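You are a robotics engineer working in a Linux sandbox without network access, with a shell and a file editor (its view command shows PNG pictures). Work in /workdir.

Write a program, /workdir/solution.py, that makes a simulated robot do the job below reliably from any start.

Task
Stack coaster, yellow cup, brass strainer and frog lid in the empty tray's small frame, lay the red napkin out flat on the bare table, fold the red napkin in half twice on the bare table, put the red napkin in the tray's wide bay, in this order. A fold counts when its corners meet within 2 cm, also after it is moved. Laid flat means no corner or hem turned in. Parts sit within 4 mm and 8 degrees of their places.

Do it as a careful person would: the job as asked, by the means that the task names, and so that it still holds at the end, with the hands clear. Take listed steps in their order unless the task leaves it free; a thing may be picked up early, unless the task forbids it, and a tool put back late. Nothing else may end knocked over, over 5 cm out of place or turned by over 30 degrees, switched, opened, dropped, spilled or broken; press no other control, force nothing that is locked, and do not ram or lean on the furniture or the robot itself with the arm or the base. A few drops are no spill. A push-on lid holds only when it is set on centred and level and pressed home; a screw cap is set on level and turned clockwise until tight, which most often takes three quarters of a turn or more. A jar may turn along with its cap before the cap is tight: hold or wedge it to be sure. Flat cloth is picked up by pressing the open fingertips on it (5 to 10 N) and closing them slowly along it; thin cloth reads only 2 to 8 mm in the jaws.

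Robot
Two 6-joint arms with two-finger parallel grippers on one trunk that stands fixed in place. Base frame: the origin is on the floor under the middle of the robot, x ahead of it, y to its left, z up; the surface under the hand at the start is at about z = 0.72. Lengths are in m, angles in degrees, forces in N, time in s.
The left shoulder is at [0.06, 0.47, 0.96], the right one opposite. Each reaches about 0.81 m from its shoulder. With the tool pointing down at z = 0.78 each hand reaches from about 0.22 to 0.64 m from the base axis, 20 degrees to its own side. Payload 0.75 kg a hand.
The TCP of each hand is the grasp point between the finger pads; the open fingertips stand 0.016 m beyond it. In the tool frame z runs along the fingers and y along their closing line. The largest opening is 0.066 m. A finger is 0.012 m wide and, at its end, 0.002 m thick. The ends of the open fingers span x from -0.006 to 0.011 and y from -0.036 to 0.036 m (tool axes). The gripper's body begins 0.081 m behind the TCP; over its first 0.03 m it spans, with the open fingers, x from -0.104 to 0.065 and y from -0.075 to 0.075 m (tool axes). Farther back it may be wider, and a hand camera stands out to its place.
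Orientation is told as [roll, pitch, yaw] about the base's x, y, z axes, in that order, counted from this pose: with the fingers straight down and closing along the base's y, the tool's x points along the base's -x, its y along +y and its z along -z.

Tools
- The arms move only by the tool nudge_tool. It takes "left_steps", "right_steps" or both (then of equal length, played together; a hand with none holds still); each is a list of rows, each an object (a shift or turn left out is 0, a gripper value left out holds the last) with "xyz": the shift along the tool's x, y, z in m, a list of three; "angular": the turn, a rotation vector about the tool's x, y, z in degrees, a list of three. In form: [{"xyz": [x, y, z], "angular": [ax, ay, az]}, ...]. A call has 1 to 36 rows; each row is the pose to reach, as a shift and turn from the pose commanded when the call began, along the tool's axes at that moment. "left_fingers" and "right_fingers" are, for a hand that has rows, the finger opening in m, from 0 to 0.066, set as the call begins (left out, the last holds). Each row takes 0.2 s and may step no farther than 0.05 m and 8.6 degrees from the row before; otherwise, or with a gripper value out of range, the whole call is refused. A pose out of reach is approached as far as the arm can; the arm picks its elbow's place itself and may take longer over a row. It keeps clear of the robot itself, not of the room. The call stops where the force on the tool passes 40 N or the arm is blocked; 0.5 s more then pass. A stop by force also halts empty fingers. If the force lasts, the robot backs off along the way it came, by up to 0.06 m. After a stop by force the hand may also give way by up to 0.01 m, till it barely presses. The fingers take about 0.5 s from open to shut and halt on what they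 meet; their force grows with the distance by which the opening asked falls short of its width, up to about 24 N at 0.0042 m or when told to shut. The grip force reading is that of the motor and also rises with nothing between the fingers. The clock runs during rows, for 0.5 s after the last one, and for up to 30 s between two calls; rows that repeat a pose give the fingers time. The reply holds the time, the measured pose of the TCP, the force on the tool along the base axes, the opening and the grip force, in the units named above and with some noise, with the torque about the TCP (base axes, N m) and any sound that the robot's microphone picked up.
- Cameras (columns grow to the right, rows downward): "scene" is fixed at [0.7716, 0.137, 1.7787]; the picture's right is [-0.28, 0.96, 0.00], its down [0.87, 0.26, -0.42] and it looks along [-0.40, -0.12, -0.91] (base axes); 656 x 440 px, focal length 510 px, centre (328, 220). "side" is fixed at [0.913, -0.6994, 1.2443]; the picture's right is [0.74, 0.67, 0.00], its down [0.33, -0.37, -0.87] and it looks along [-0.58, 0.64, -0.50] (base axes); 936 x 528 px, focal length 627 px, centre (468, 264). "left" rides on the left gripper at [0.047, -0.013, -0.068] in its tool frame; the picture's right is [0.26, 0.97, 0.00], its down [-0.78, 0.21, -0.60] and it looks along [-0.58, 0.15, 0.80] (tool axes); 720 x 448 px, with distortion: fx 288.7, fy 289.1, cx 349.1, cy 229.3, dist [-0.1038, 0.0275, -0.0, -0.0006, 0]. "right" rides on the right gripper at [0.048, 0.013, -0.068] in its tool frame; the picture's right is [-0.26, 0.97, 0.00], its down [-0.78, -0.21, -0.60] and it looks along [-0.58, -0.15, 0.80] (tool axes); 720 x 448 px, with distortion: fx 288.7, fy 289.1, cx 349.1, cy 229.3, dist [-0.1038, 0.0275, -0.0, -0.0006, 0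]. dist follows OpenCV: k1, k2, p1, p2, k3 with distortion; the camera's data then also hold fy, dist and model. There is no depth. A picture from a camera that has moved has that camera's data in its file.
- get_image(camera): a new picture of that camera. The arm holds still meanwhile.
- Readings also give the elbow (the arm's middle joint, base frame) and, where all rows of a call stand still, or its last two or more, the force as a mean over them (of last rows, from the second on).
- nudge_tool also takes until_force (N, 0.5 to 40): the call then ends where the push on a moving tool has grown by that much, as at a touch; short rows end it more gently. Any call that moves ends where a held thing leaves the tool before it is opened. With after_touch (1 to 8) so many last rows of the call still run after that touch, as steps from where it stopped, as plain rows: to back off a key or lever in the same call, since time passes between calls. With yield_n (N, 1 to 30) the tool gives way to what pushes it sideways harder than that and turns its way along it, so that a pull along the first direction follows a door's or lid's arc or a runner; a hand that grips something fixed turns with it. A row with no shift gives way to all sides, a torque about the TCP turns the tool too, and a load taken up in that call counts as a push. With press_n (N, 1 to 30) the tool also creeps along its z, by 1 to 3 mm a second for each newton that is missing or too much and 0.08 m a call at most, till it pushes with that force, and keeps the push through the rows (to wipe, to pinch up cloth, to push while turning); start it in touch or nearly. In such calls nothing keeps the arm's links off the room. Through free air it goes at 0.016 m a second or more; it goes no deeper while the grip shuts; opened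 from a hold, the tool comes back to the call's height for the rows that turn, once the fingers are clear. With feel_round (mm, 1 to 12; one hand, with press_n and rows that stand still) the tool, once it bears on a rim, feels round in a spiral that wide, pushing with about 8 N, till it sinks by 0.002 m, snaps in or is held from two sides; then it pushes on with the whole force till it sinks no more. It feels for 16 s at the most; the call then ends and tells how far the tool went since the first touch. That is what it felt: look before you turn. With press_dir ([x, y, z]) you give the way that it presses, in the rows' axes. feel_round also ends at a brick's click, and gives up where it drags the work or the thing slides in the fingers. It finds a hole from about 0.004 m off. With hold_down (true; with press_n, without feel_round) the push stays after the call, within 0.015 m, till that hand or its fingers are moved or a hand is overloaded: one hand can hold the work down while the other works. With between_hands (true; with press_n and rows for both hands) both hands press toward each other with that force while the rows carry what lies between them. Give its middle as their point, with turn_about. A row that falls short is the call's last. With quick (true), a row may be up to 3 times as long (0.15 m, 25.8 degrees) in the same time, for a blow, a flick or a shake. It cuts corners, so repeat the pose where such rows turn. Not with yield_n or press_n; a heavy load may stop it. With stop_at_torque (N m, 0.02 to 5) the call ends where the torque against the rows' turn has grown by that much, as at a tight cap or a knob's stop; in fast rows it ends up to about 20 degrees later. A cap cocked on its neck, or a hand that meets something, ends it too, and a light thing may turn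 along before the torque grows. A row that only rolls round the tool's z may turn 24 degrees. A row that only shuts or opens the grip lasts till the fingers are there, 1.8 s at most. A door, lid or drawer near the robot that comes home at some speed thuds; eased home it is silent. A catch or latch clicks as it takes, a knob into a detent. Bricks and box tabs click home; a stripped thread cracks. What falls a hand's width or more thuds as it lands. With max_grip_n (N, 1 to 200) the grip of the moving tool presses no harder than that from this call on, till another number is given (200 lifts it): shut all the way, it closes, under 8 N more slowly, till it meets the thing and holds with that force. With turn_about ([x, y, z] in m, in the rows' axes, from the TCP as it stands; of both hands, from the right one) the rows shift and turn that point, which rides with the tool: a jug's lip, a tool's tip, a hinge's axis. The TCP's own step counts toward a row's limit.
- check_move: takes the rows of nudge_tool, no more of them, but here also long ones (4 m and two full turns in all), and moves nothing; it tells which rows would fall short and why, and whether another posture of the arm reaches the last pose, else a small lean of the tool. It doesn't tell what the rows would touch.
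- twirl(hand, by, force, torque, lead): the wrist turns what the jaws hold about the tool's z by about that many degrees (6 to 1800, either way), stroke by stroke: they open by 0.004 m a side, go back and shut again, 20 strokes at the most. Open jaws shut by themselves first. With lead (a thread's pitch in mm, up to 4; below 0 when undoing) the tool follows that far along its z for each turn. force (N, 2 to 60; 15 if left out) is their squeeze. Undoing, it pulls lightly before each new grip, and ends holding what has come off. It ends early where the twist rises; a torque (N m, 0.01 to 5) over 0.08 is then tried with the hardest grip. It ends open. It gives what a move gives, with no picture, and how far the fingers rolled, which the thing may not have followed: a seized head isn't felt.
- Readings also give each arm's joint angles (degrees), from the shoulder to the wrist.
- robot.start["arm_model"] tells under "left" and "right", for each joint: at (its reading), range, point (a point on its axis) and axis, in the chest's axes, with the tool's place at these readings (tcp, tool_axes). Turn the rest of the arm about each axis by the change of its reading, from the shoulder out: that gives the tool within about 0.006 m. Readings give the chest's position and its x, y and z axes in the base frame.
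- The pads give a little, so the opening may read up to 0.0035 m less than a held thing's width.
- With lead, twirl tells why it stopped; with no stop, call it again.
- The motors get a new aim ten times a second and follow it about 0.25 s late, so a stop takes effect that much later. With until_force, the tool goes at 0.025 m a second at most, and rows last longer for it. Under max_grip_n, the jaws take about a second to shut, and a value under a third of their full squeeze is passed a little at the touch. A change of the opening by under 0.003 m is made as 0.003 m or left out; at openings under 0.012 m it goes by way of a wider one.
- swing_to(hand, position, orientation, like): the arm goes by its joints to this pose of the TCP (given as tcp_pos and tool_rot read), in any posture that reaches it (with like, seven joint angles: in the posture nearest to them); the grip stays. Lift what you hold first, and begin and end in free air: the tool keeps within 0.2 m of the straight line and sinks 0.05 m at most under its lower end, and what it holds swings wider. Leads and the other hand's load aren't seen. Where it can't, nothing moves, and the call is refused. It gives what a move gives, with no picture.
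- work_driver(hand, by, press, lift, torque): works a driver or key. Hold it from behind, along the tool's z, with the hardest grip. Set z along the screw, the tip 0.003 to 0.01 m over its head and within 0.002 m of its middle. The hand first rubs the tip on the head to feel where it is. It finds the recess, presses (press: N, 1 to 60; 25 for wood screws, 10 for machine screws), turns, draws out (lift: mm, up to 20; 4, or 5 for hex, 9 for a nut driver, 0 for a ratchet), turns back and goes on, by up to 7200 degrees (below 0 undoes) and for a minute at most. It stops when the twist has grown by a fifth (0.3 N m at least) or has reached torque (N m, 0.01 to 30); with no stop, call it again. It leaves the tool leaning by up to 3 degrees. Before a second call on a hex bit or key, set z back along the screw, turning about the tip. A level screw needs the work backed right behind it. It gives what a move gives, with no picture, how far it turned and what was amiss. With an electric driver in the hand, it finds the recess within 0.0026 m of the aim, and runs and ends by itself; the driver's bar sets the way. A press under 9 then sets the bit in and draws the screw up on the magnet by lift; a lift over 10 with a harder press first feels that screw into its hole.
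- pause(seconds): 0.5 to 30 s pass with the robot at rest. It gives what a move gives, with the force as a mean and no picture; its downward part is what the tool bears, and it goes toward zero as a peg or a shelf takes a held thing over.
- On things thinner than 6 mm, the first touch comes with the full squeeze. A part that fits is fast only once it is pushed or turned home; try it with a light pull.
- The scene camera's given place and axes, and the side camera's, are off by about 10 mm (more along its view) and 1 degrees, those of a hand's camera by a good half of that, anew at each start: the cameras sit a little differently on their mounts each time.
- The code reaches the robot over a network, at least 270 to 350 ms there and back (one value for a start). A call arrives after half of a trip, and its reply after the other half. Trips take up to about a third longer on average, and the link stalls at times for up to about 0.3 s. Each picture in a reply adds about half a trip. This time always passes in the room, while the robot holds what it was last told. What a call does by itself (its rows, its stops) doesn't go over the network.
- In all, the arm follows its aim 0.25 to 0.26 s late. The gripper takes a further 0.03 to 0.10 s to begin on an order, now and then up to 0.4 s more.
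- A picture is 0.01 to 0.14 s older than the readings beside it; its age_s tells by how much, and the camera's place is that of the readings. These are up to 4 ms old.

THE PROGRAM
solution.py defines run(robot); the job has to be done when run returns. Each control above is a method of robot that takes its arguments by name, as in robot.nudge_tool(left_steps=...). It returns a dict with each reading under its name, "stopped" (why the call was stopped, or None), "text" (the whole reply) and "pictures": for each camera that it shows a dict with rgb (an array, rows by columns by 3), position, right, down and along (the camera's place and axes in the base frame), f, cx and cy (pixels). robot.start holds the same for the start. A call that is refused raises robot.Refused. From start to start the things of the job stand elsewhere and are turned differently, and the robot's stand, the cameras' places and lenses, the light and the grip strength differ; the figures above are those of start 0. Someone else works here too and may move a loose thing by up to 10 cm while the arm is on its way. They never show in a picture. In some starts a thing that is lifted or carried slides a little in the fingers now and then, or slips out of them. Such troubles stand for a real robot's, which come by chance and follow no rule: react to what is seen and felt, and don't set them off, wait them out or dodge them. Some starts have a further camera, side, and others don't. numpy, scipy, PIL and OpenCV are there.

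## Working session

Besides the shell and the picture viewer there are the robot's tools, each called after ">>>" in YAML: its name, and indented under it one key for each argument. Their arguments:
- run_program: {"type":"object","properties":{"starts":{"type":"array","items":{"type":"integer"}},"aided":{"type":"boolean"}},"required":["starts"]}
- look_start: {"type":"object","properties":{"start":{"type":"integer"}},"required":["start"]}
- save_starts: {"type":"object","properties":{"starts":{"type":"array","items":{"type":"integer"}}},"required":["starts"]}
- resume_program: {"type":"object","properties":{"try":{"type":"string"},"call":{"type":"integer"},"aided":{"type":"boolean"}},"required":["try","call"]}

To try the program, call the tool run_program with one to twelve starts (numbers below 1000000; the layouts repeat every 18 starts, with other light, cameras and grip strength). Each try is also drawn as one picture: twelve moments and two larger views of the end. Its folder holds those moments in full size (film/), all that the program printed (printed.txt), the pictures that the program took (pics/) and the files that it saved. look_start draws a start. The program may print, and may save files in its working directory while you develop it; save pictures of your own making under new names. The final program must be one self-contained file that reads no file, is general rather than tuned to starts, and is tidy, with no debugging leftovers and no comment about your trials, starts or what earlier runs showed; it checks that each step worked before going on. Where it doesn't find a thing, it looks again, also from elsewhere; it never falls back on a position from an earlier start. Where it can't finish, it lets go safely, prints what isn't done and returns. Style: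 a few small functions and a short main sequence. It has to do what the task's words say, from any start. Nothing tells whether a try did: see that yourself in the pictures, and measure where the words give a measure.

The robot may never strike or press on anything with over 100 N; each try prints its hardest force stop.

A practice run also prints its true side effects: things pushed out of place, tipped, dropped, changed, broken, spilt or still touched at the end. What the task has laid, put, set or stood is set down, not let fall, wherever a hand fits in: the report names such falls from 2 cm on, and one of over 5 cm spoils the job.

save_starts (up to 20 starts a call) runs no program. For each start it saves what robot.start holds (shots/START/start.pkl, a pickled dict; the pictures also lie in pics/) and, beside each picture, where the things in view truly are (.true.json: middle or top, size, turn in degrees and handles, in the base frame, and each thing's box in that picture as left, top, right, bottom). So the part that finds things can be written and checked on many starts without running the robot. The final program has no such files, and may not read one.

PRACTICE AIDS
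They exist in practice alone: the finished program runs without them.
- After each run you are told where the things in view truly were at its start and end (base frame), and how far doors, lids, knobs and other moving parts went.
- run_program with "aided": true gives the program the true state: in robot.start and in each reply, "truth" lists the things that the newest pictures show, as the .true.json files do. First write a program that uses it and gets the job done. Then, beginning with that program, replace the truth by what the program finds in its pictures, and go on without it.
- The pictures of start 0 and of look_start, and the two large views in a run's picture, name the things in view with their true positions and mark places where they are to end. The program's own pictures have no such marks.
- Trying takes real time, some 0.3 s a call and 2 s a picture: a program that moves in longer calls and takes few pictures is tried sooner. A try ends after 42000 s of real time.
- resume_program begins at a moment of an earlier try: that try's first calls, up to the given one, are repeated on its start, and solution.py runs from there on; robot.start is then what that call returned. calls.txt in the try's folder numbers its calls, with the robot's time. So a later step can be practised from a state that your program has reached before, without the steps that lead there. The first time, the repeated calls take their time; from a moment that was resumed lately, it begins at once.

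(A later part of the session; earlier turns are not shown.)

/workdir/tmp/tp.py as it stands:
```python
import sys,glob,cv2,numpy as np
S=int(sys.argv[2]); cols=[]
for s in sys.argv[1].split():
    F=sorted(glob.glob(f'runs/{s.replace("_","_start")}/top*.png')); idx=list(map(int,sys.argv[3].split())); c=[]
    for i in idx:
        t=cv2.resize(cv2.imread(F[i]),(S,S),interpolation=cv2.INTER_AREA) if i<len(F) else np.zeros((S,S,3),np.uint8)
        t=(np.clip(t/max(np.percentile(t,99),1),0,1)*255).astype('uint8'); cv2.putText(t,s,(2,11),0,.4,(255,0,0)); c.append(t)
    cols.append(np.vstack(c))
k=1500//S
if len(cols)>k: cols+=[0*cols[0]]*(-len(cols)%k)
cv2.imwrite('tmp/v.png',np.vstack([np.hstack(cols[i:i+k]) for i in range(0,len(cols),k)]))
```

```bash
cd /workdir && grep "^RES" runs/248_start390/dev.txt | sed -n '/RES F2/,$p' | cut -c1-230; diff -r bak/src_242 src | grep "^[<>]" | cut -c1-200 | head -20; ls bak | tail -8
```

```text
RES F2 True 3D 14 xy 14 [[0, -3, 1], [2, 10, 1], [-1, -4, 5], [-2, -2, 7]]
RES state t2 337
RES  overview 0.0182 [142, 142] 24 0.9 [130, 128, 137, 141] (0.27, 0.744)
RES  overview 0.0182 [141, 141] 24 0.91 [130, 129, 138, 138] (0.27, 0.744)
RES room 3D 14 xy 14 [[0, -3, 1], [2, 10, 1], [-1, -4, 5], [-2, -2, 7]] [8, -267, 4]
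RES  overview 0.0182 [141, 142] 24 0.91 [132, 129, 138, 137] (0.27, 0.744)
RES end -1 [497, 156] -67 [[9, -1, 1], [-2, -8, 1], [9, 0, 5], [7, 0, 7]]
RES  crease [-2, 133]
RES  eased [[0, 0, 2]] [0.0086]
RES  pinched 0.0022 hd-247 t29>86 [42, 111, 11] moved [[-3, 1, 0], [-5, 3, 0], [-3, 1, 1], [-3, 3, 0]] [(125, -10.9), (123, -11.2), (116, -12.8), (114, -13.6)]
RES  sight ([-13, 3], [[17, 0, 1], [4, -3, 1], [18, 1, 5], [17, 4, 6]])
RES  slide hd23 t52>-105 [71, 56, -15] [-13, 91, 17] [[15, 4, 1], [1, 1, 2], [15, 5, 5], [15, 7, 6]]
RES  slide hd30 t54>-104 [71, 58, -5] [40, 72, 7] [[30, 10, 1], [16, 10, 1], [36, 14, 8], [36, 16, 11]]
RES  slide hd25 t51>-104 [68, 56, -5] [46, 82, 23] [[29, 6, 1], [15, 7, 8], [33, 12, 6], [32, 14, 7]]
RES  slide hd21 t46>-77 [83, 31, -18] [65, 59, 18] [[33, 18, 1], [49, 22, 21], [66, 16, 44], [113, 103, 13]]
RES  taken True [0.0019, 0.0022] [[-39, 53, -16], [-29, 10, -24], [-34, -7, -25], [54, -17, 43]] [77, 60, 95]
RES  overview 0.0179 [135, 147] -14 0.9 [113, 128, 142, 131] (0.25, 0.756)
RES end -1 [487, 123] -108 [[-5, 2, 1], [-6, -6, 1], [6, -17, 18], [106, 9, 12]]
RES  crease [-21, 105]
RES  eased [[0, 0, 3]] [0.0093]
RES  pinched 0.0 hd72 t37>57 [15, 105, 10] moved [[4, -9, 0], [8, -6, 0], [-4, 3, -13], [-108, -15, -7]] [(110, -9.0), (110, -9.0), (109, -9.9), (105, -11.1)]
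RES  taken False [0.0659, 0.0] [[-4, 13, 78], [-8, 9, 80], [-12, 7, 76], [-3, 10, 75]] False
RES  overview 0.0179 [135, 147] -15 0.9 [120, 129, 142, 127] (0.25, 0.745)
RES end -1 [492, 115] -109 [[-9, 1, 1], [-5, -3, 1], [-5, -7, 5], [-8, 3, 5]]
RES  crease [-6, 122]
RES  eased [[2, 1, 6]] [0.009]
RES  pinched 0.0016 hd72 t37>63 [11, 112, 13] moved [[2, -4, 0], [2, -5, 0], [-2, 0, 1], [-2, -5, 0]] [(115, -5.2), (115, -5.3), (114, -6.2), (111, -6.9)]
RES  sight ([-9, -6], [[3, 4, 1], [6, -1, 1], [2, -1, 6], [0, 4, 6]])
RES  slide hd-19 t55>-145 [45, 93, -20] [-13, 97, 16] [[3, 4, 1], [6, -1, 1], [-4, 3, 3], [-7, 8, 3]]
RES  slide hd-17 t56>-147 [49, 93, -12] [49, 99, 4] [[3, 5, 1], [7, 1, 1], [-5, 7, 5], [-6, 10, 5]]
RES  slide hd-15 t57>-149 [48, 96, -11] [48, 100, 24] [[4, 5, 1], [7, 4, 2], [-4, 5, 4], [-5, 6, 5]]
RES  slide hd-19 t49>-116 [56, 67, -21] [52, 28, 18] [[4, 5, 1], [8, 3, 1], [17, -12, 41], [16, -8, 46]]
RES  taken True [0.0019, 0.0016] [[-20, 61, -27], [-23, 59, -25], [-32, 6, -47], [-29, 5, -50]] [63, 28, 95]
RES  overview 0.0181 [134, 146] -2 0.93 [123, 132, 141, 129] (0.26, 0.745)
RES end -1 [474, 122] -94 [[-6, -6, 1], [-2, -6, 2], [-3, -6, 6], [-3, -2, 6]]
RES  crease [-2, 132]
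RES  eased [[1, 0, 3]] [0.0086]
RES  pinched 0.0022 hd86 t32>74 [1, 116, 9] moved [[-5, 4, 0], [-5, 4, 0], [-4, 3, -1], [-5, 3, 0]] [(119, -7.2), (117, -7.3), (115, -7.7), (117, -7.8)]
RES  sight ([-13, -2], [[2, 0, 1], [6, 1, 2], [6, -2, 5], [5, 3, 6]])
RES  slide hd-2 t59>-130 [58, 79, -24] [-11, 99, 22] [[2, 0, 1], [6, 1, 2], [6, -2, 5], [5, 2, 5]]
RES  slide hd-0 t60>-131 [61, 78, -18] [47, 102, 6] [[3, 4, 1], [7, 5, 2], [-1, 8, 10], [-1, 10, 11]]
RES  slide hd-1 t60>-132 [60, 79, -18] [50, 102, 25] [[3, 4, 1], [7, 4, 1], [-1, 13, 4], [2, 16, 7]]
RES  slide hd-4 t53>-101 [73, 54, -30] [52, 28, 15] [[3, 4, 1], [6, 3, 1], [18, -4, 39], [15, -1, 43]]
RES  taken True [0.0019, 0.0019] [[-21, 59, -32], [-22, 56, -29], [-23, 4, -46], [-19, 3, -50]] [62, 28, 95]
RES STOW 3D 10 xy 6 [[1, 4, 1], [1, 0, 2], [2, -2, 8], [-3, -2, 9]] box [-160, -484] [-2, -328] (0.25, 0.743)
RES Trouble cannot pick up the folded napkin
<     middle = ends[1] - along * (quarter + .069) if hem == HEMS[0] else ends[0] + along * (quarter + .0675)
>     middle = ends[1] - along * (quarter + .0698) if hem == HEMS[0] else ends[0] + along * (quarter + .066)
< def take_end(rig, side, along, outside, bite, tilt, thickness):
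<     """Takes an end of the folded napkin in both hands, anew while layers are missing. Returns the end, or None."""
> def take_end(rig, side, pinches, bite, thickness):
>     """Takes an end of the folded napkin in both hands. Returns the end, or None.
> 
>     If only the upper layers come, their crease is pushed back to bare the one below for the next pinch.
>     """
<     for least in (thickness, thickness, 0, 0):
>     for along, outside, tilt in pinches:
<         taken = (pinch_crease(rig, lifter, end, crease, along, outside, tilt) and lifter.width > least
<                  and take_corner(rig, taker, lifter, end, bite))
>         taken = pinch_crease(rig, lifter, end, crease, along, outside, tilt) and take_corner(rig, taker, lifter, end, bite)
<         if taken and taker.width > least:
>         if taken and taker.width > thickness:
<         outside, tilt = max(outside - .003, .005), tilt if has_cloth(lifter) else max(tilt - 3, 4)
>         if taken and along < .03:
>             back = at_height(lifter.tip + end.axes[0] * P.get('bare', .035), .008)
>             rig.steer({lifter: shifted(lifter.pose, back - lifter.tip)}, speed=0.05)
src_226
src_227
src_230
src_235
src_241
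src_242
src_248
x41_190.py
```

```bash
cd /workdir && cat src/c_vision.py src/d_survey.py
```

```text
# ---------------------------------------------------------------- pictures

class Stand:
    """The scene camera's mount: its shift and turn from the given place."""

    SPREAD = np.array([.015] * 3 + [.025] * 3)
    side = "scene"

    def __init__(self):
        self.error, self.wood = np.zeros(6), None


class View:
    """One picture, and the way between its pixels and the base frame."""

    def __init__(self, picture, mount, others=()):
        self.rgb, self.mount = np.asarray(picture["rgb"]), mount
        axes = np.array([picture["right"], picture["down"], picture["along"]]).T
        self.given = frame(Rotation.from_matrix(axes).as_matrix(), picture["position"])
        self.lens = np.array([[picture["f"], 0, picture["cx"]],
                              [0, picture.get("fy", picture["f"]), picture["cy"]], [0, 0, 1.0]])
        self.warp = np.array(picture.get("dist", np.zeros(5)), float)
        self.clear = np.ones(self.rgb.shape[:2], np.float32)
        if isinstance(mount, Arm):
            self.joints, self.width = mount.joints, mount.width
            self.given = np.linalg.inv(mount.read) @ self.given
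        self.known = None
        self.mask_arms(others)
        soft = cv2.GaussianBlur(self.rgb.astype(np.float32), (0, 0), 0.7)
        logs = np.log(soft + 8)
        self.warmth = (soft[..., 0] - soft[..., 2]) / (soft.sum(2) + 10)
        self.tints = np.dstack([logs[..., 0] - logs[..., 1], logs[..., 1] - logs[..., 2], np.log(soft.mean(2) + 8)])
        if mount.wood is None:
            tints, seen = self.from_above(grid([.36, -.4], [.7, .3], .005), wood=0)
            bright = tints[seen][tints[seen][:, 2] > np.percentile(tints[seen][:, 2], 40)]
            mount.wood = np.median(bright, 0)

    def poses(self):
        """The poses of the hand, if any, and of the camera, with the mount's errors as now known."""
        error = self.mount.error
        if self.known is None or (self.known[0] != error).any():
            hand = self.mount.true_pose(self.joints, error) if isinstance(self.mount, Arm) else np.eye(4)
            self.known = error.copy(), hand, hand @ nudged(self.given, error[-6:])
        return self.known[1:]

    hand = property(lambda self: self.poses()[0])
    pose = property(lambda self: self.poses()[1])

    def shows(self, point, within=9.0):
        """Whether a point falls on the picture; for a hand's camera, also whether it is this near."""
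        near = norm(point - self.pose[:3, 3]) < within or isinstance(self.mount, Stand)
        return near and bool(np.all(np.abs(self.project(point) / self.clear.shape[::-1] - 0.5) < 0.55))

    def mask_arms(self, others):
        """Marks the pixels that the camera's own fingers or the other arms may cover."""
        eye = self.pose[:3, 3]
        if isinstance(self.mount, Arm):
            for side in (-1, 1):
                outline = [(x, side * (self.width / 2 + y), -back) for back, x0, x1, y1 in FINGER
                           for x in (x0, x1) for y in (-.002, y1)]
                pixels = self.project(apply(self.hand, outline)).astype(np.int32)
                cv2.fillConvexPoly(self.clear, cv2.convexHull(pixels), 0)
        for arm in others:
            for ball, radius in zip(*arm.outline()):
                if (ball - eye) @ self.pose[:3, 2] > 0.5 * norm(ball - eye):
                    size = self.lens[0, 0] * (radius + 0.003) / ((ball - eye) @ self.pose[:3, 2])
                    cv2.circle(self.clear, self.project(ball).astype(int).tolist(), int(size), 0, -1)

    def without(self, *things):
        """The same picture with these things masked."""
        view = copy.copy(self)
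        view.clear = self.clear.copy()
        for thing in things:
            pixels = self.project(apply(thing.pose, thing.hull * [1.1, 1.1, 1])).astype(np.int32)
            cv2.fillConvexPoly(view.clear, cv2.convexHull(pixels), 0)
        return view

    def project(self, points):
        """Pixels of points; those far outside the field of view stay far outside."""
        seen = (np.asarray(points) - self.pose[:3, 3]) @ self.pose[:3, :3]
        depth = np.maximum(seen[..., 2], 1e-3)
        x, y = seen[..., 0] / depth, seen[..., 1] / depth
        k1, k2, p1, p2, k3 = self.warp
        r = np.minimum(x * x + y * y, 4)
        gain = 1 + r * (k1 + r * (k2 + r * k3))
        u = x * gain + 2 * p1 * x * y + p2 * (r + 2 * x * x)
        v = y * gain + 2 * p2 * x * y + p1 * (r + 2 * y * y)
        return np.stack([u, v], -1) * self.lens[[0, 1], [0, 1]] + self.lens[:2, 2]

    def rays(self, pixels):
        pixels = np.asarray(pixels, float).reshape(-1, 1, 2)
        flat = cv2.undistortPointsIter(pixels, self.lens, self.warp, None, None, (3, 30, 1e-9))[:, 0]
        return unit(np.c_[flat, np.ones(len(flat))] @ self.pose[:3, :3].T)

    def ground(self, pixels, height=0.0):
        """Where the pixels' rays meet a level plane this high over the table."""
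        rays, eye = self.rays(pixels), self.pose[:3, 3]
        return eye + rays * ((TABLE + height - eye[2]) / np.minimum(rays[:, 2], -1e-3))[:, None]

    def from_above(self, points, wood=None):
        """The tints at a grid of points, less those of the table's wood, and which points are in sight.

        Tints are the logs of red over green, of green over blue and of the brightness.
        """
        pixels = self.project(points)
        return sample(self.tints, pixels) - (self.mount.wood if wood is None else wood), sample(self.clear, pixels) > .99


# A finger's outline: distance from its tip, extent along the tool's x, thickness.
FINGER = ((-.002, -.008, .008, .004), (.02, -.011, .013, .014), (.045, -.018, .018, .03), (.07, -.024, .021, .035))


def sample(image, pixels):
    pixels = np.clip(pixels, -9, 9999).astype(np.float32)
    return cv2.remap(image, pixels[..., 0], pixels[..., 1], cv2.INTER_LINEAR)


def grid(low, high, cell, height=0.0):
    x, y = np.meshgrid(np.arange(low[0], high[0], cell), np.arange(low[1], high[1], cell), indexing="ij")
    return np.dstack([x, y, np.full(x.shape, TABLE + height)])


def adjust(terms, unknowns, scale, rounds=3):
    """Robust least squares on the errors of the unknowns. A term is a function and what it depends on."""
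    slots = [(holder, k) for holder in unknowns for k in np.flatnonzero(holder.SPREAD)]
    spread = np.array([holder.SPREAD[k] for holder, k in slots])
    for _ in range(rounds):
        normal, slope = np.eye(len(slots)), np.array([holder.error[k] for holder, k in slots]) / spread
        for misses, *holders in terms:
            base, columns = misses(), []
            used = [i for i, (holder, _) in enumerate(slots) if holder in holders]
            for i in used:
                holder, k = slots[i]
                holder.error[k] += 1e-3 * spread[i]
                columns.append((misses() - base) / 1e-3)
                holder.error[k] -= 1e-3 * spread[i]
            weighted = np.reshape(columns, (len(used), len(base))) / (scale ** 2 + base ** 2) / 4
            normal[np.ix_(used, used)] += weighted @ np.reshape(columns, weighted.shape).T
            slope[used] += weighted @ base
        for (holder, k), step in zip(slots, np.linalg.solve(normal, slope) * spread):
            holder.error[k] -= step


# ---------------------------------------------------------------- things of known shape

class Thing:
    """A thing of the job: its outline, its colour and where it is thought to be."""

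    # How freely a fit may shift and turn it.
    LYING = np.array([.03, .03, 0, 0, 0, .2])
    LOOSE = np.array([.004, .004, .004, .06, .06, .03])

    def __init__(self, name, rings, colour, height, contrast=lambda warmth, *tints: warmth):
        """rings: half length, half width, corner radius and height of its sections, in mm.

        colour tells how like it the tints are at that height; contrast falls across its outline.
        """
        self.name, self.colour, self.height, self.contrast = name, colour, height, contrast
        self.half = np.max(rings, 0)[:2] / 1000
        self.corner = max(rings)[2] / 1000
        self.round = self.corner >= self.half.max()
        angles = np.radians(np.concatenate([np.linspace(0, 90, 9) + 90 * k for k in range(4)]))
        signs = np.repeat([[1, 1], [-1, 1], [-1, -1], [1, -1]], 9, 0)
        self.hull = np.vstack([np.c_[signs * [a - r, b - r] + r * np.c_[np.cos(angles), np.sin(angles)], [z] * 36]
                               for a, b, r, z in rings]) / 1000
        self.put(np.eye(4))

    def put(self, pose, spread=LYING):
        self.seat, self.error = pose, np.zeros(6)
        self.SPREAD = spread * [1, 1, 1, 1, 1, not self.round]

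    @property
    def pose(self):
        return nudged(self.seat, self.error)

    @property
    def place(self):
        return self.pose[:3, 3]

    @property
    def yaw(self):
        return heading(self.pose[:3, 0])

    def spot(self, view, low, high, cell=0.003, yaw=None):
        """The best match of its colour and outline in an area: the pose and a score up to 1."""
        rim = self.half.max() * 1.5
        points = grid(np.array(low[:2]) - rim, np.array(high[:2]) + rim, cell, self.height)
        tints, seen = view.from_above(points)
        likeness = np.clip(self.colour(*np.moveaxis(tints, -1, 0)), 0, 1).astype(np.float32) * seen
        reach = np.arange(-int(rim / cell), int(rim / cell) + 1) * cell
        offsets, edge = np.dstack(np.meshgrid(reach, reach, indexing="ij")), len(reach) // 2
        best = (None, -1)
        turns = np.arange(-45, 45 if self.half[0] == self.half[1] else 135, 6) if yaw is None else [yaw - 5, yaw, yaw + 5]
        for yaw in [0] if self.round else turns:
            beyond = np.abs(offsets @ level([0, 0, 0], yaw)[:2, :2]) - self.half + self.corner
            out = norm(np.maximum(beyond, 0)) - self.corner
            inner, outer = (out <= 0).astype(np.float32), ((out > .004) & (out < .013)).astype(np.float32)
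            inside, around, shown = (cv2.filter2D(image, -1, part / part.sum())[edge:-edge, edge:-edge] for image, part
                                     in ((likeness, inner), (likeness, outer), (seen.astype(np.float32), outer)))
            score = inside - around - (1 - shown) / 2
            at = np.unravel_index(score.argmax(), score.shape)
            if score[at] > best[1]:
                best = level(at_height(points[edge:, edge:][at], 0), yaw), score[at]
        return best

    def edges(self, view, reach):
        """A term that tells how far its outline lies from the edges seen within reach pixels, and their share."""
        away = apply(self.pose, self.hull) - view.pose[:3, 3]
        corners = self.hull[cv2.convexHull((away[:, :2] / -away[:, 2:] * 1000).astype(np.float32), returnPoints=False)[:, 0]]
        sides = np.roll(corners, -1, 0) - corners
        run = np.r_[0, np.cumsum(norm(sides))]
        marks = np.linspace(0, run[-1], 48 if self.half.max() < .05 else 120, endpoint=False)
        index = np.searchsorted(run, marks, "right") - 1
        points = corners[index] + unit(sides[index]) * (marks - run[index])[:, None]
        pixels = view.project(apply(self.pose, points))
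        outward = unit(view.project(apply(self.pose, points + unit(sides[index]) * 1e-4)) - pixels) @ [[0, 1], [-1, 0]]
        steps = np.arange(-reach, reach + 0.1, 0.5)
        lines = pixels[:, None] + outward[:, None] * steps[:, None]
        image = self.contrast(sample(view.warmth, lines), *np.moveaxis(sample(view.tints, lines) - view.mount.wood, -1, 0))
        fall = -ndimage.gaussian_filter1d(image, 2, order=1) * (sample(view.clear, lines) > .99)
        peak = np.argmax(fall * np.exp(-0.5 * (steps / reach) ** 2), 1).clip(1, len(steps) - 2)
        before, top, after = (fall[np.arange(len(peak)), peak + k] for k in (-1, 0, 1))
        offset = steps[peak] + 0.25 * np.clip((before - after) / np.minimum(before - 2 * top + after, -1e-9), -1, 1)
        shown = sample(view.clear, lines[:, ::max(1, len(steps) // 2)]).min(1) > .99
        good = shown & (top > 0.004)
        points, outward, found = points[good], outward[good], (pixels + outward * offset[:, None])[good]
        share = np.sum(good & (np.abs(offset) < 1.5)) / max(shown.sum(), 0.4 * len(good))
        return (lambda: dot(view.project(apply(self.pose, points)) - found, outward), view.mount, self), share

    def fit(self, views, reaches=(16, 10, 6, 4, 3)):
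        """Moves it onto its edges in the pictures. Tells the share of its visible outline that matches."""
        for reach in reaches:
            adjust([self.edges(view, reach)[0] for view in views], [self], max(reach / 5, 0.6), rounds=2)
        return np.mean([self.edges(view, 4)[1] for view in views])

    def seek(self, views, pose, spread):
        """Fits it from places round a pose, until one matches well or else keeping the best."""
        fits = []
        for by in [0 * UP] + [toward(way) * far for far in (.007, .015) for way in range(0, 360, 60)]:
            self.put(shifted(pose, by), spread)
            fits.append((self.fit(views), self.pose))
            if fits[-1][0] > .75:
                break
        share, pose = max(fits, key=lambda fit: fit[0])
        self.put(pose, spread)
        return share


def turned(*profile):
    """The sections of a round thing from its radii and heights."""
    return [(radius, radius, radius, height) for radius, height in profile]


def band(value, low, high, soft):
    return np.minimum(value - low, high - value) / soft + 0.5


def near_frog(red, yellow):
    return ndimage.maximum_filter(ndimage.uniform_filter(1.0 * ((red < -.17) & (yellow > .3)), 3), 13)


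def like_brass(red, yellow, light):
    glare = (-yellow - .03) / .05 * (light > 0)
    return np.min([np.maximum((yellow + light.clip(0)) / .25, glare), (.75 - yellow) / .15, 1 - near_frog(red, yellow)], 0)


TRAY = Thing("tray", [(95, 140, 8.5, 5), (95, 140, 8.5, 14), (92.6, 137.6, 8.5, 0)],
             lambda red, yellow, light: np.minimum(band(red, .09, .45, .08), band(yellow, .08, .6, .08)), .012)
DISH = Thing("dish", [(86, 86, 21, 19), (75, 75, 21, 0)],
             lambda red, yellow, light: np.maximum(red / .5, band(yellow, .12, .6, .1)), .02)
COASTER = Thing("coaster", [(40 - inset, 27 - inset, 2.6 - inset, z) for inset, z in
                            ((2.5, 0), (.7, .7), (0, 2.5), (0, 11.5), (.7, 13.3), (2.5, 14))] + turned((24, 17)),
                lambda red, yellow, light: np.minimum(-light / .5, band(red - yellow, .06, .35, .08)), .01,
                lambda warmth, red, yellow, light: (red - yellow) / 2 - light / 40)
CUP = Thing("cup", turned((26.2, 50), (27.6, 48), (27.3, 20), (25.5, 14), (20, 4)),
            lambda red, yellow, light: np.minimum((yellow - .4) / .3, 1 - near_frog(red, yellow)), .035)
STRAINER = Thing("strainer", turned((26.2, 31.5), (26.2, 24), (19, 0)),
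                 like_brass, .025,
                 lambda warmth, red, yellow, light: warmth + .3 * light.clip(0))
BORE = Thing("strainer's bore", turned((19.6, 32)), None, .032, lambda warmth, red, yellow, light: -light / 3)
LID = Thing("lid", turned((26.4, 9.6), (26.4, 6)),
            lambda red, yellow, light: np.minimum(yellow / .4, near_frog(red, yellow)), .01)
PARTS = (COASTER, CUP, STRAINER, LID)
THINGS = (TRAY, DISH, *PARTS)


# ---------------------------------------------------------------- the survey

def park(rig, arms=None):
    """Takes the hands up and out of the scene camera's way."""
    goals = {arm: hand_pose([.16, .22 * side, .97], -70 * side) for arm, side in zip(rig.arms, (1, -1))
             if arm in (arms or rig.arms) and norm(arm.tip - [.16, .22 * side, .97]) > 0.03}
    if goals:
        rig.travel(goals, grip=OPEN)


def find_crate(view):
    """The corner of the tall yellow crate that is nearest to the work, or None."""
    red, yellow, light = np.moveaxis(view.tints - view.mount.wood, -1, 0)
    labels, _ = ndimage.label(ndimage.binary_opening((yellow - 1.5 * red + light.clip(0) / 2 > .4) & (view.clear > 0)))
    sizes = np.bincount(labels[labels > 0], minlength=1)
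    if sizes.max() < 1200:
        return None
    pixels = np.argwhere(labels == sizes.argmax())[:, ::-1]
    rim, foot = (np.percentile(view.ground(pixels, height), 0.2, axis=0) for height in (0.31, 0))
    return np.maximum(rim, foot - 0.012)


def find_edge(view):
    """How far ahead the table begins."""
    points = grid([TRAY.place[0] - .17, DISH.place[1] + .13], TRAY.place - [.085, .15, 0], .003)
    tints = np.median(view.from_above(points)[0], 1) * [3, 3, 1]
    return points[1 + norm(tints[2:] - tints[:-2]).argmax(), 0, 0] + .005


def mark(room, *things):
    """Tells the room where these things stand."""
    for thing in things:
        top = thing.hull[:, 2].max() + {LID: 0.025, DISH: 0.005}.get(thing, 0.002)
        room.put(thing.name, thing.place + UP * top / 2, [*thing.half, top / 2], thing.yaw)


def furnish(room, scene, over_tray, margin):
    """Tells the room where the table's edge, the tray, the dish and the crate are."""
    room.edge = find_edge(scene)
    mark(room, TRAY, DISH)
    corner = find_crate(over_tray)
    if corner is not None:
        room.put("crate", at_height(corner + 0.2, 0.155), np.array([.2, .2, .155]) + margin)


def find_parts(view, parts, low, high):
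    """The poses of those parts that show in a picture, each where it matches best and no other has been found."""
    view, found = view.without(), {}
    for part in parts:
        pose, score = part.spot(view, low, high)
        if score > 0.52:
            found[part] = pose
            cv2.fillConvexPoly(view.clear, cv2.convexHull(view.project(apply(pose, part.hull)).astype(np.int32)), 0)
    return found


def lookouts(rig, scene):
    """Yields the scene picture, and then as long as it takes pictures of the table from the hands."""
    yield scene
    for aside, arm in product((.2, .35), rig.arms):
        target = at_height(TRAY.place + [.12, -aside, 0], 0)
        rig.travel({arm: aimed(target, heading(target - arm.shoulder), 20, .25)})
        yield rig.look(arm)
        park(rig)


def first_look(rig):
    """Finds the tray and the dish roughly in the scene picture."""
    for attempt in range(3):
        view, missing = rig.look(), []
        for thing, low, high in ((TRAY, [.2, 0], [.65, .6]), (DISH, [.2, -.6], [.75, 0])):
            pose, score = thing.spot(view, low, high, cell=0.004)
            thing.put(pose)
            missing += [thing.name] * bool(score < 0.45)
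        if not missing:
            return view
    raise Trouble("cannot find the " + ", ".join(missing))


def locate_parts(rig, scene):
    """Finds the parts roughly."""
    found = {}
    for view in lookouts(rig, scene):
        found = find_parts(view, PARTS, [TRAY.place[0] - .14, DISH.place[1] + .13], TRAY.place + [.35, .02, 0]) | found
        if len(found) == len(PARTS):
            for part, pose in found.items():
                part.put(pose)
            return
    raise Trouble("cannot find the " + ", ".join(part.name for part in PARTS if part not in found))


def tour(rig):
    """Pictures of the things from both hands, in many postures."""
    near = sorted((part.place for part in PARTS), key=lambda place: norm(place - rig.right.shoulder))
    tray, dish, middle = TRAY.place, DISH.place, (near[0] + near[1]) / 2
    stops = [((tray, 0, 0, .24), (near[0], 30, 35, .2)),
             ((tray, 35, 0, .15), (middle, 70, 40, .14)),
             ((tray - [0, .06, 0], -20, 15, .1), (near[0], 120, 20, .12)),
             ((tray, -70, -10, .17), (dish, 90, 15, .15)),
             ((near[2], -30, 35, .16), (dish, 0, 0, .2)),
             ((middle, -100, 30, .13), (dish, -45, 15, .11)),
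             ((near[0], -30, 15, .11), (dish, 20, -20, .13))]
    views = []
    for stop in stops:
        rig.travel({arm: aimed(*aim) for arm, aim in zip(rig.arms, stop)}, over=0.09)
        views += [rig.look(arm) for arm in rig.arms]
    return views


def fingertips(arm, views):
    """A term that ties a hand's camera to its open fingertips, which are dark in all its pictures."""
    view = views[0]
    light = np.sort([view.rgb.max(2) for view in views], 0)[-2]
    dark = np.argwhere(ndimage.binary_opening(light < 0.6 * np.exp(arm.wood[2]), np.ones((2, 2))))[:, ::-1]
    tips = np.array([[.006, side * (view.width / 2 + .0005), 0] for side in (-1, 1)])

    def pixels(points):
        return view.project(apply(view.hand, points))

    near = [dark[norm(dark - pixel) < 60] for pixel in pixels(tips)]
    if not all(map(len, near)):
        raise Trouble(f"cannot see the {arm.side} fingertips")
    found = [part[np.argmax(part @ way)] for part, way in zip(near, pixels(tips * [1, .97, 1] + UP * .002) - pixels(tips))]
    return lambda: np.repeat(pixels(tips) - found, 25), arm


def sighting(thing, view):
    """A term that ties a thing to where its colour shows in a picture, or None."""
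    if not view.shows(thing.place, 0.55):
        return None
    pose, score = thing.spot(view, thing.place - .06, thing.place + .06, cell=0.004, yaw=thing.yaw)
    pixel = view.project(pose[:3, 3] + UP * thing.height)
    return (lambda: view.project(thing.place + UP * thing.height) - pixel, view.mount, thing) if score > 0.6 else None


def calibrate(rig, views):
    """Finds the errors of the arms and the cameras, together with the places of the things."""
    unknowns = [*rig.arms, rig.stand, *THINGS]
    tips = [fingertips(arm, [view for view in views if view.mount is arm]) for arm in rig.arms]
    adjust(tips, unknowns, 5)
    sightings = [term for view in views for thing in THINGS if (term := sighting(thing, view))]
    for scale in (12, 5, 2, 2):
        adjust(tips + sightings, unknowns, scale)
    for reach in (16, 16, 12, 12, 10, 8, 8, 6, 6, 5, 4, 4, 3, 3):
        edges = [thing.edges(view, reach) for view in views for thing in THINGS if view.shows(thing.place, 0.55)]
        adjust(tips + [term for term, _ in edges], unknowns, max(reach / 4, 0.6), rounds=2)
    return np.mean([share for _, share in edges])


def survey(rig):
    """Finds all things and calibrates the arms and the cameras on them."""
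    for attempt in range(2):
        park(rig)
        views = [first_look(rig)]
        rig.travel({rig.left: aimed(TRAY.place, 0, 0, .24)})
        views.append(rig.look(rig.left))
        furnish(rig.room, *views, 0.03)
        locate_parts(rig, views[0])
        if calibrate(rig, views[:1] + tour(rig)) > 0.45:
            return furnish(rig.room, *views, 0.003)
    raise Trouble("the cameras do not agree on where the things are")


def look_over(rig):
    """A scene picture with the hands out of the way. Finds the tray and the dish again if they have moved."""
    park(rig)
    view = rig.look()
    for thing in (TRAY, DISH):
        pose, score = thing.spot(view, thing.place - .12, thing.place + .12, cell=0.004)
        if score > 0.45 and norm(pose[:3, 3] - thing.place) > .015:
            thing.put(pose)
            thing.fit([view])
            mark(rig.room, thing)
    return view
```

```bash
cd /workdir && for s in 393 397; do echo == $s; grep "^RES" runs/248_start$s/dev.txt | sed -n '/RES laid/,/RES F2/p' | grep -v "  st \|land\|tilts\|eased" | cut -c1-210; done
```

```text
== 393
RES laid [1, 2, 3, 0] [271, 260, 271, 260] [367, 384] [1, 11, 8, 4] (0.93, 0.732)
RES state laid 217
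RES  overview 0.0689 [272, 278] 3 0.91 [266, 249, 267, 256] (0.93, 0.732)
RES  grips [4, 1, 11, 8] [-15  20] [0, 242]
RES  before [-134, 137, -133, 137]
RES pinch [1.9, 5.3] hand [1, 2] moved [14, -12, 15, -22] now [-121, 124, -121, 113]
RES  trial [0.0019, 0.0053]
RES  hang T-B [[5, 11], [42, 21]] y [0, 11, -13, 8] x [0, 5, -11, 31] z [38, 33, 36, 41] [250]
RES  down [0.331 0.076] [[10, 11], [12, 23]] [250] ['hd-91 t39>23', 'hd-268 t34>30'] [0.0019, 0.0053]
RES  overview 0.0348 [139, 283] 8 0.89 [135, 258, 116, 280] (0.49, 0.74)
RES F1 True T-B left [5, 11, 2] right [11, 24, 8]
RES state t1 253
RES  overview 0.0348 [139, 283] 8 0.88 [135, 258, 116, 278] (0.49, 0.74)
RES  overview 0.0348 [139, 283] 8 0.88 [135, 258, 116, 280] (0.49, 0.74)
RES end 1 [450, -76] 97 [[270, -8, 4], [281, -14, 6], [15, -15, 13], [-7, -1, 5]]
RES  crease [-18, 122]
RES  pinched 0.0019 hd-83 t22>-58 [5, 109, 6] moved [[-1, 3, 1], [1, 0, 1]] [(117, 7.4), (118, 7.7), (112, 9.1), (112, 9.5)]
RES  sight ([-15, -5], [[20, 2, 12], [3, 10, 5]])
RES  slide hd1 t55>137 [53, 78, -9] [-9, 96, 16] [[17, 6, 12], [0, 15, 5]]
RES  slide hd5 t52>135 [54, 73, -7] [34, 93, 9] [[15, 16, 7], [1, 32, 2]]
RES  slide hd7 t52>135 [53, 73, -10] [41, 98, 24] [[10, 52, 7], [-9, 47, 4]]
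RES  slide hd6 t45>104 [61, 49, -18] [34, 22, 14] [[27, -11, 12], [-10, 18, 4]]
RES  taken True [0.0019, 0.0019] [[-28, -15, -5], [-1, -44, -25]] [38, 22, 95]
RES  ear [31]
RES  sight ([-19, -26], [[-6, 18, 1], [-9, -4, 2]])
RES  far [451, 37] c [[6, 18, 1], [9, -4, 2], [-210, 30, 69], [-243, 75, 1]] tips [[-191, 129, 72], [-189, 53, 75]] ['hd-36 t37>-37', 'hd1 t45>77'] [0.0019, 0.0019]
RES  sight ([-10, -2], [[3, 21, 1], [-6, -3, 1]])
RES  far [452, 46] c [[-3, 21, 1], [6, -3, 1], [-119, 3, 78], [-180, 103, 11]] tips [[-94, 101, 92], [-99, 27, 78]] ['hd5 t33>-35', 'hd-0 t28>69'] [0.0019, 0.0019]
RES  sight False
RES  far [452, 46] c [[-3, 21, 1], [8, -2, 1], [-63, 0, 33], [-148, 76, 36]] tips [[-31, 99, 40], [-44, 24, 27]] ['hd41 t34>-33', 'hd-1 t16>58'] [0.0019, 0.0019]
RES  far [452, 46] c [[-3, 20, 2], [9, -3, 1], [-57, -2, 22], [-140, 84, 42]] tips [[-23, 95, 17], [-40, 25, 17]] ['hd43 t34>-32', 'hd1 t16>76'] [0.0019, 0.0019]
RES  off [444, 49] [[-12, -6, 1], [12, 6, 1], [16, -57, 17], [-80, -150, 31]] tip [-12, -46, 17]
RES  off [444, 49] [[-12, -6, 1], [12, 6, 1], [17, 3, 1], [-46, -128, 40]] tip [-12, 31, 18]
RES  overview 0.0186 [149, 157] -5 0.79 [145, 103, 124, 157] (0.28, 0.76)
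RES F2 False 3D 151 xy 146 [[-4, 25, 1], [19, 37, 1], [24, 34, 1], [-39, -97, 40]]
== 397
RES laid [1, 2, 3, 0] [267, 269, 270, 271] [375, 387] [8, 8, 4, 7] (0.94, 0.73)
RES state laid 226
RES  overview 0.0687 [270, 279] 3 0.91 [260, 260, 260, 267] (0.94, 0.73)
RES  grips [7, 8, 8, 4] [-15  20] [0, 242]
RES  before [-132, 135, -136, 133]
RES pinch [1.8, 1.6] hand [1, 1] moved [11, -9, 15, -13] now [-121, 126, -123, 119]
RES  trial [0.0018, 0.0016]
RES  hang T-B [[21, 8], [40, 10]] y [3, 11, -14, -4] x [-10, 11, -35, 5] z [32, 29, 37, 31] [247]
RES  down [0.33  0.024] [[5, 10], [11, 21]] [250] ['hd-90 t39>22', 'hd-269 t20>61'] [0.0018, 0.0016]
RES  overview 0.0346 [138, 287] 9 0.87 [132, 259, 115, 281] (0.49, 0.743)
RES F1 True T-B left [0, 10, 5] right [9, 18, 6]
RES state t1 262
RES  overview 0.0346 [138, 287] 9 0.87 [134, 258, 115, 281] (0.49, 0.743)
RES  overview 0.0346 [139, 287] 9 0.87 [134, 258, 115, 281] (0.49, 0.743)
RES end 1 [452, -134] 99 [[274, -10, 2], [284, -11, 7], [13, -14, 7], [-4, -2, 1]]
RES  crease [-22, 115]
RES  pinched 0.0018 hd-82 t38>-68 [-5, 102, 12] moved [[0, -3, 2], [5, -9, 0]] [(108, 7.6), (110, 7.6), (110, 8.4), (101, 10.4)]
RES  sight ([-6, -22], [[15, 3, 8], [5, 8, 1]])
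RES  slide hd-25 t45>113 [59, 56, -3] [-11, 101, 20] [[11, 5, 8], [1, 9, 1]]
RES  slide hd-24 t52>123 [60, 67, -1] [32, 98, 7] [[9, 6, 8], [-1, 10, 1]]
RES  slide hd-31 t55>116 [68, 63, -9] [33, 102, 31] [[-13, 35, 15], [-22, 36, 11]]
RES  slide hd9 t46>85 [82, 38, -47] [41, 24, 17] [[22, -6, 41], [7, -3, 31]]
RES  taken True [0.0018, 0.0018] [[-34, 3, -26], [-34, -12, -29]] [44, 24, 99]
RES  ear [46]
RES  sight ([-18, -33], [[3, 8, 2], [0, 4, 7]])
RES  far [451, 17] c [[-3, 8, 2], [0, 4, 7], [-215, 44, 100], [-224, 46, 95]] tips [[-194, 140, 76], [-190, 62, 74]] ['hd-35 t41>-42', 'hd1 t45>76'] [0.0018, 0.0018]
RES  sight ([-5, 3], [[2, 6, 2], [-1, 2, 8]])
RES  far [448, 22] c [[-2, 6, 2], [1, 2, 8], [-121, 4, 97], [-133, 5, 93]] tips [[-91, 107, 84], [-105, 22, 64]] ['hd5 t32>-36', 'hd-0 t28>68'] [0.0018, 0.0018]
RES  sight ([0, 0], [[3, 7, 2], [-1, 3, 8]])
RES  far [448, 23] c [[-3, 7, 2], [1, 3, 8], [-66, 12, 61], [-82, 13, 58]] tips [[-34, 114, 40], [-60, 28, 24]] ['hd42 t32>-36', 'hd0 t17>54'] [0.0018, 0.0018]
RES  far [448, 23] c [[4, 13, 3], [10, 11, 8], [-61, 10, 48], [-73, 7, 50]] tips [[-22, 109, 17], [-59, 25, 11]] ['hd49 t33>-34', 'hd-0 t15>50'] [0.0018, 0.0018]
RES  off [437, 30] [[-2, -3, 2], [2, 3, 7], [-3, -86, 48], [4, -94, 46]] tip [-12, -67, 11]
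RES  off [437, 30] [[-2, -3, 1], [2, 3, 2], [7, -6, 2], [14, -18, 9]] tip [-10, 24, 12]
RES  overview 0.018 [143, 147] 1 0.86 [134, 115, 132, 140] (0.27, 0.744)
RES F2 True 3D 25 xy 24 [[-7, 3, 1], [-3, 9, 2], [2, 0, 2], [9, -12, 9]]
```

```bash
cd /workdir && python3 tmp/tp.py '248_393 248_397 248_392 248_394' 300 '0 1 2 3'; for s in 393 397 394; do grep -A14 "RES  down" runs/248_start$s/dev.txt | cut -c1-260 | grep -v miss; echo; done; for d in runs/24[128]_*; do echo -n "$d "; grep -B1 "RES F1" $d/dev.txt | head -1 ; grep "RES  overview\|RES F1" $d/dev.txt | grep -B1 "RES F1" | head -1; done | grep overview
```

```text
RES  down [0.331 0.076] [[10, 11], [12, 23]] [250] ['hd-91 t39>23', 'hd-268 t34>30'] [0.0019, 0.0053]
#247 t=468.6 rt=685 1 {'left_fingers': 0.025, 'right_fingers': 0.025} l:[0.3284, 0.2049, 0.7581][38.2, 10.3, -78.8] F[0.5, -0.6, 1.3] w0.0247 r:[0.3352, -0.0653, 0.7587][-31.8, -12.1, 98.8] F[1.6, 1.5, 2.6] w0.0251  ['left_mean force: [0.97, -2.55, 2.25]', 'ri
   ease 0.0 ['hd-90 t39>25', 'hd-268 t34>27']
#248 t=470.2 rt=688 4 {} l:[0.3168, 0.2062, 0.7875][38.0, 10.4, -78.2] F[3.2, -5.5, -6.6] w0.0247 r:[0.322, -0.0658, 0.7885][-31.5, -11.6, 98.8] F[3.9, 7.8, -6.7] w0.0251  
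   ease 0.0 ['hd-89 t39>26', 'hd-268 t33>26']
#249 t=471.5 rt=689 2 {} l:[0.3179, 0.2048, 0.8379][38.4, 10.4, -78.3] F[0.0, -0.1, -4.6] w0.0247 r:[0.3222, -0.065, 0.8367][-31.9, -11.8, 99.1] F[0.0, -1.0, -5.7] w0.0251  
   ease 0.0 ['hd-70 t0>0', 'hd70 t0>0']
#250 t=475.9 rt=692 18 {'left_fingers': 0.066, 'right_fingers': 0.066} l:[0.1607, 0.219, 0.9889][1.0, -0.6, -66.6] F[3.3, -6.4, 0.2] w0.0661 r:[0.1647, -0.221, 0.9886][-1.3, -0.8, 68.3] F[2.6, 6.6, 0.9] w0.0661  
#251 pic {'camera': 'scene'}

RES  down [0.33  0.024] [[5, 10], [11, 21]] [250] ['hd-90 t39>22', 'hd-269 t20>61'] [0.0018, 0.0016]
#256 t=473.3 rt=683 1 {'left_fingers': 0.025, 'right_fingers': 0.025} l:[0.3267, 0.1733, 0.7544][35.9, 12.4, -76.5] F[1.4, -2.0, 1.5] w0.0248 r:[0.3361, -0.1247, 0.761][-9.9, -14.3, 95.9] F[0.4, 0.4, 1.4] w0.0246  ['left_mean force: [0.71, -2.66, 2.35]', 'righ
   ease 0.0 ['hd-89 t40>27', 'hd90 t19>60']
#257 t=474.9 rt=685 4 {} l:[0.313, 0.1732, 0.7838][35.8, 12.7, -75.9] F[2.6, -6.5, -6.2] w0.0248 r:[0.3241, -0.1264, 0.7894][-9.5, -14.1, 95.6] F[4.5, 4.8, -5.8] w0.0246  
   ease 0.0 ['hd-89 t40>28', 'hd90 t19>60']
#258 t=476.1 rt=685 2 {} l:[0.3126, 0.1709, 0.8322][35.4, 12.3, -76.8] F[1.3, 0.6, -5.4] w0.0248 r:[0.3243, -0.1235, 0.8395][-10.1, -14.1, 95.6] F[0.3, 0.1, -6.3] w0.0246  
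   ease 0.0 ['hd-70 t0>0', 'hd70 t0>0']
#259 t=479.8 rt=688 14 {'left_fingers': 0.066, 'right_fingers': 0.066} l:[0.151, 0.2224, 0.9897][-2.5, -0.2, -67.9] F[1.6, -7.7, 0.7] w0.0658 r:[0.1594, -0.2261, 0.989][-1.0, 1.8, 73.2] F[2.7, 4.4, -2.2] w0.0658  
#260 pic {'camera': 'scene'}

RES  down [ 0.305 -0.023] [[8, 9], [3, 11]] [254] ['hd-92 t34>32', 'hd-269 t19>75'] [0.0018, 0.0018]
#250 t=477.7 rt=691 1 {'left_fingers': 0.025, 'right_fingers': 0.025} l:[0.3064, 0.0883, 0.764][33.2, 16.1, -84.1] F[-1.4, 4.4, 3.0] w0.0248 r:[0.3078, -0.1594, 0.764][-2.7, -18.1, 85.5] F[0.0, 1.2, 1.8] w0.0248  ['left_mean force: [-1.71, 5.02, 2.78]', 'right
   ease 0.0 ['hd-91 t31>36', 'hd-270 t18>74']
#251 t=479.4 rt=695 4 {} l:[0.2949, 0.0927, 0.7913][29.4, 17.1, -84.1] F[2.1, -7.6, -5.4] w0.0248 r:[0.2969, -0.1604, 0.7929][-2.5, -17.9, 85.5] F[5.1, 5.1, -6.0] w0.0248  
   ease 0.0 ['hd-91 t31>37', 'hd-270 t18>75']
#252 t=480.6 rt=696 2 {} l:[0.2958, 0.0931, 0.8421][29.8, 17.2, -83.5] F[0.3, 0.8, -4.9] w0.0248 r:[0.2969, -0.1592, 0.8431][-2.5, -18.3, 85.4] F[-1.0, 0.6, -6.0] w0.0248  
   ease 0.0 ['hd-70 t0>0', 'hd70 t0>0']
#253 t=484.2 rt=698 14 {'left_fingers': 0.066, 'right_fingers': 0.066} l:[0.1642, 0.2188, 0.9895][3.9, -0.4, -70.2] F[1.7, -6.9, 0.9] w0.0659 r:[0.1562, -0.2208, 0.9891][1.4, 0.3, 65.4] F[1.3, 0.6, -4.7] w0.0654  
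#254 pic {'camera': 'scene'}

RES  overview 0.0368 [140, 289] 1 0.91 [139, 273, 127, 279] (0.51, 0.738)
RES  overview 0.0365 [140, 288] -3 0.9 [132, 268, 130, 274] (0.5, 0.743)
RES  overview 0.037 [139, 292] 2 0.91 [135, 277, 134, 273] (0.51, 0.74)
RES  overview 0.0357 [137, 294] -5 0.89 [132, 279, 123, 273] (0.5, 0.746)
RES  overview 0.0365 [139, 293] 0 0.9 [112, 270, 120, 291] (0.52, 0.741)
RES  overview 0.0363 [138, 285] -2 0.92 [132, 273, 123, 279] (0.5, 0.743)
RES  overview 0.0359 [139, 277] -2 0.93 [130, 272, 123, 270] (0.5, 0.743)
RES  overview 0.0354 [135, 289] -1 0.91 [130, 273, 120, 275] (0.5, 0.737)
RES  overview 0.0367 [141, 286] -2 0.91 [136, 275, 125, 281] (0.52, 0.74)
RES  overview 0.0343 [139, 281] 8 0.88 [136, 247, 111, 278] (0.48, 0.748)
RES  overview 0.0363 [137, 286] -2 0.93 [132, 277, 129, 277] (0.5, 0.739)
RES  overview 0.0358 [142, 284] 6 0.89 [133, 266, 128, 276] (0.49, 0.734)
RES  overview 0.0344 [138, 273] 2 0.91 [126, 261, 125, 271] (0.49, 0.752)
RES  overview 0.0363 [137, 290] 1 0.91 [133, 275, 128, 275] (0.5, 0.738)
RES  overview 0.0361 [138, 287] 4 0.91 [136, 272, 120, 279] (0.5, 0.74)
RES  overview 0.0371 [138, 290] 1 0.93 [137, 275, 129, 279] (0.51, 0.738)
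RES  overview 0.037 [140, 293] -2 0.9 [123, 274, 124, 292] (0.52, 0.747)
RES  overview 0.0357 [138, 289] -1 0.9 [129, 275, 121, 279] (0.5, 0.744)
RES  overview 0.0365 [136, 289] 0 0.93 [132, 277, 127, 280] (0.51, 0.742)
RES  overview 0.0357 [137, 287] 1 0.91 [134, 270, 124, 279] (0.49, 0.738)
RES  overview 0.0364 [139, 286] 0 0.92 [136, 273, 126, 270] (0.5, 0.745)
RES  overview 0.0349 [136, 281] -4 0.91 [130, 262, 130, 269] (0.48, 0.749)
RES  overview 0.0368 [140, 287] -2 0.91 [136, 263, 120, 285] (0.51, 0.745)
RES  overview 0.0359 [137, 284] -1 0.92 [132, 271, 118, 281] (0.5, 0.74)
RES  overview 0.0365 [138, 286] -2 0.92 [132, 273, 108, 283] (0.5, 0.743)
RES  overview 0.0366 [143, 282] -1 0.91 [123, 268, 123, 274] (0.49, 0.749)
RES  overview 0.0363 [138, 288] -3 0.91 [132, 277, 122, 282] (0.5, 0.743)
RES  overview 0.0359 [137, 287] 1 0.91 [135, 274, 113, 279] (0.48, 0.75)
RES  overview 0.0348 [139, 283] 8 0.89 [135, 258, 116, 280] (0.49, 0.74)
RES  overview 0.0364 [137, 293] -4 0.91 [134, 279, 122, 285] (0.5, 0.74)
RES  overview 0.0364 [138, 291] 2 0.91 [133, 279, 129, 273] (0.49, 0.742)
RES  overview 0.0362 [138, 288] 2 0.91 [134, 266, 125, 282] (0.5, 0.739)
RES  overview 0.0346 [138, 287] 9 0.87 [132, 259, 115, 281] (0.49, 0.743)
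```

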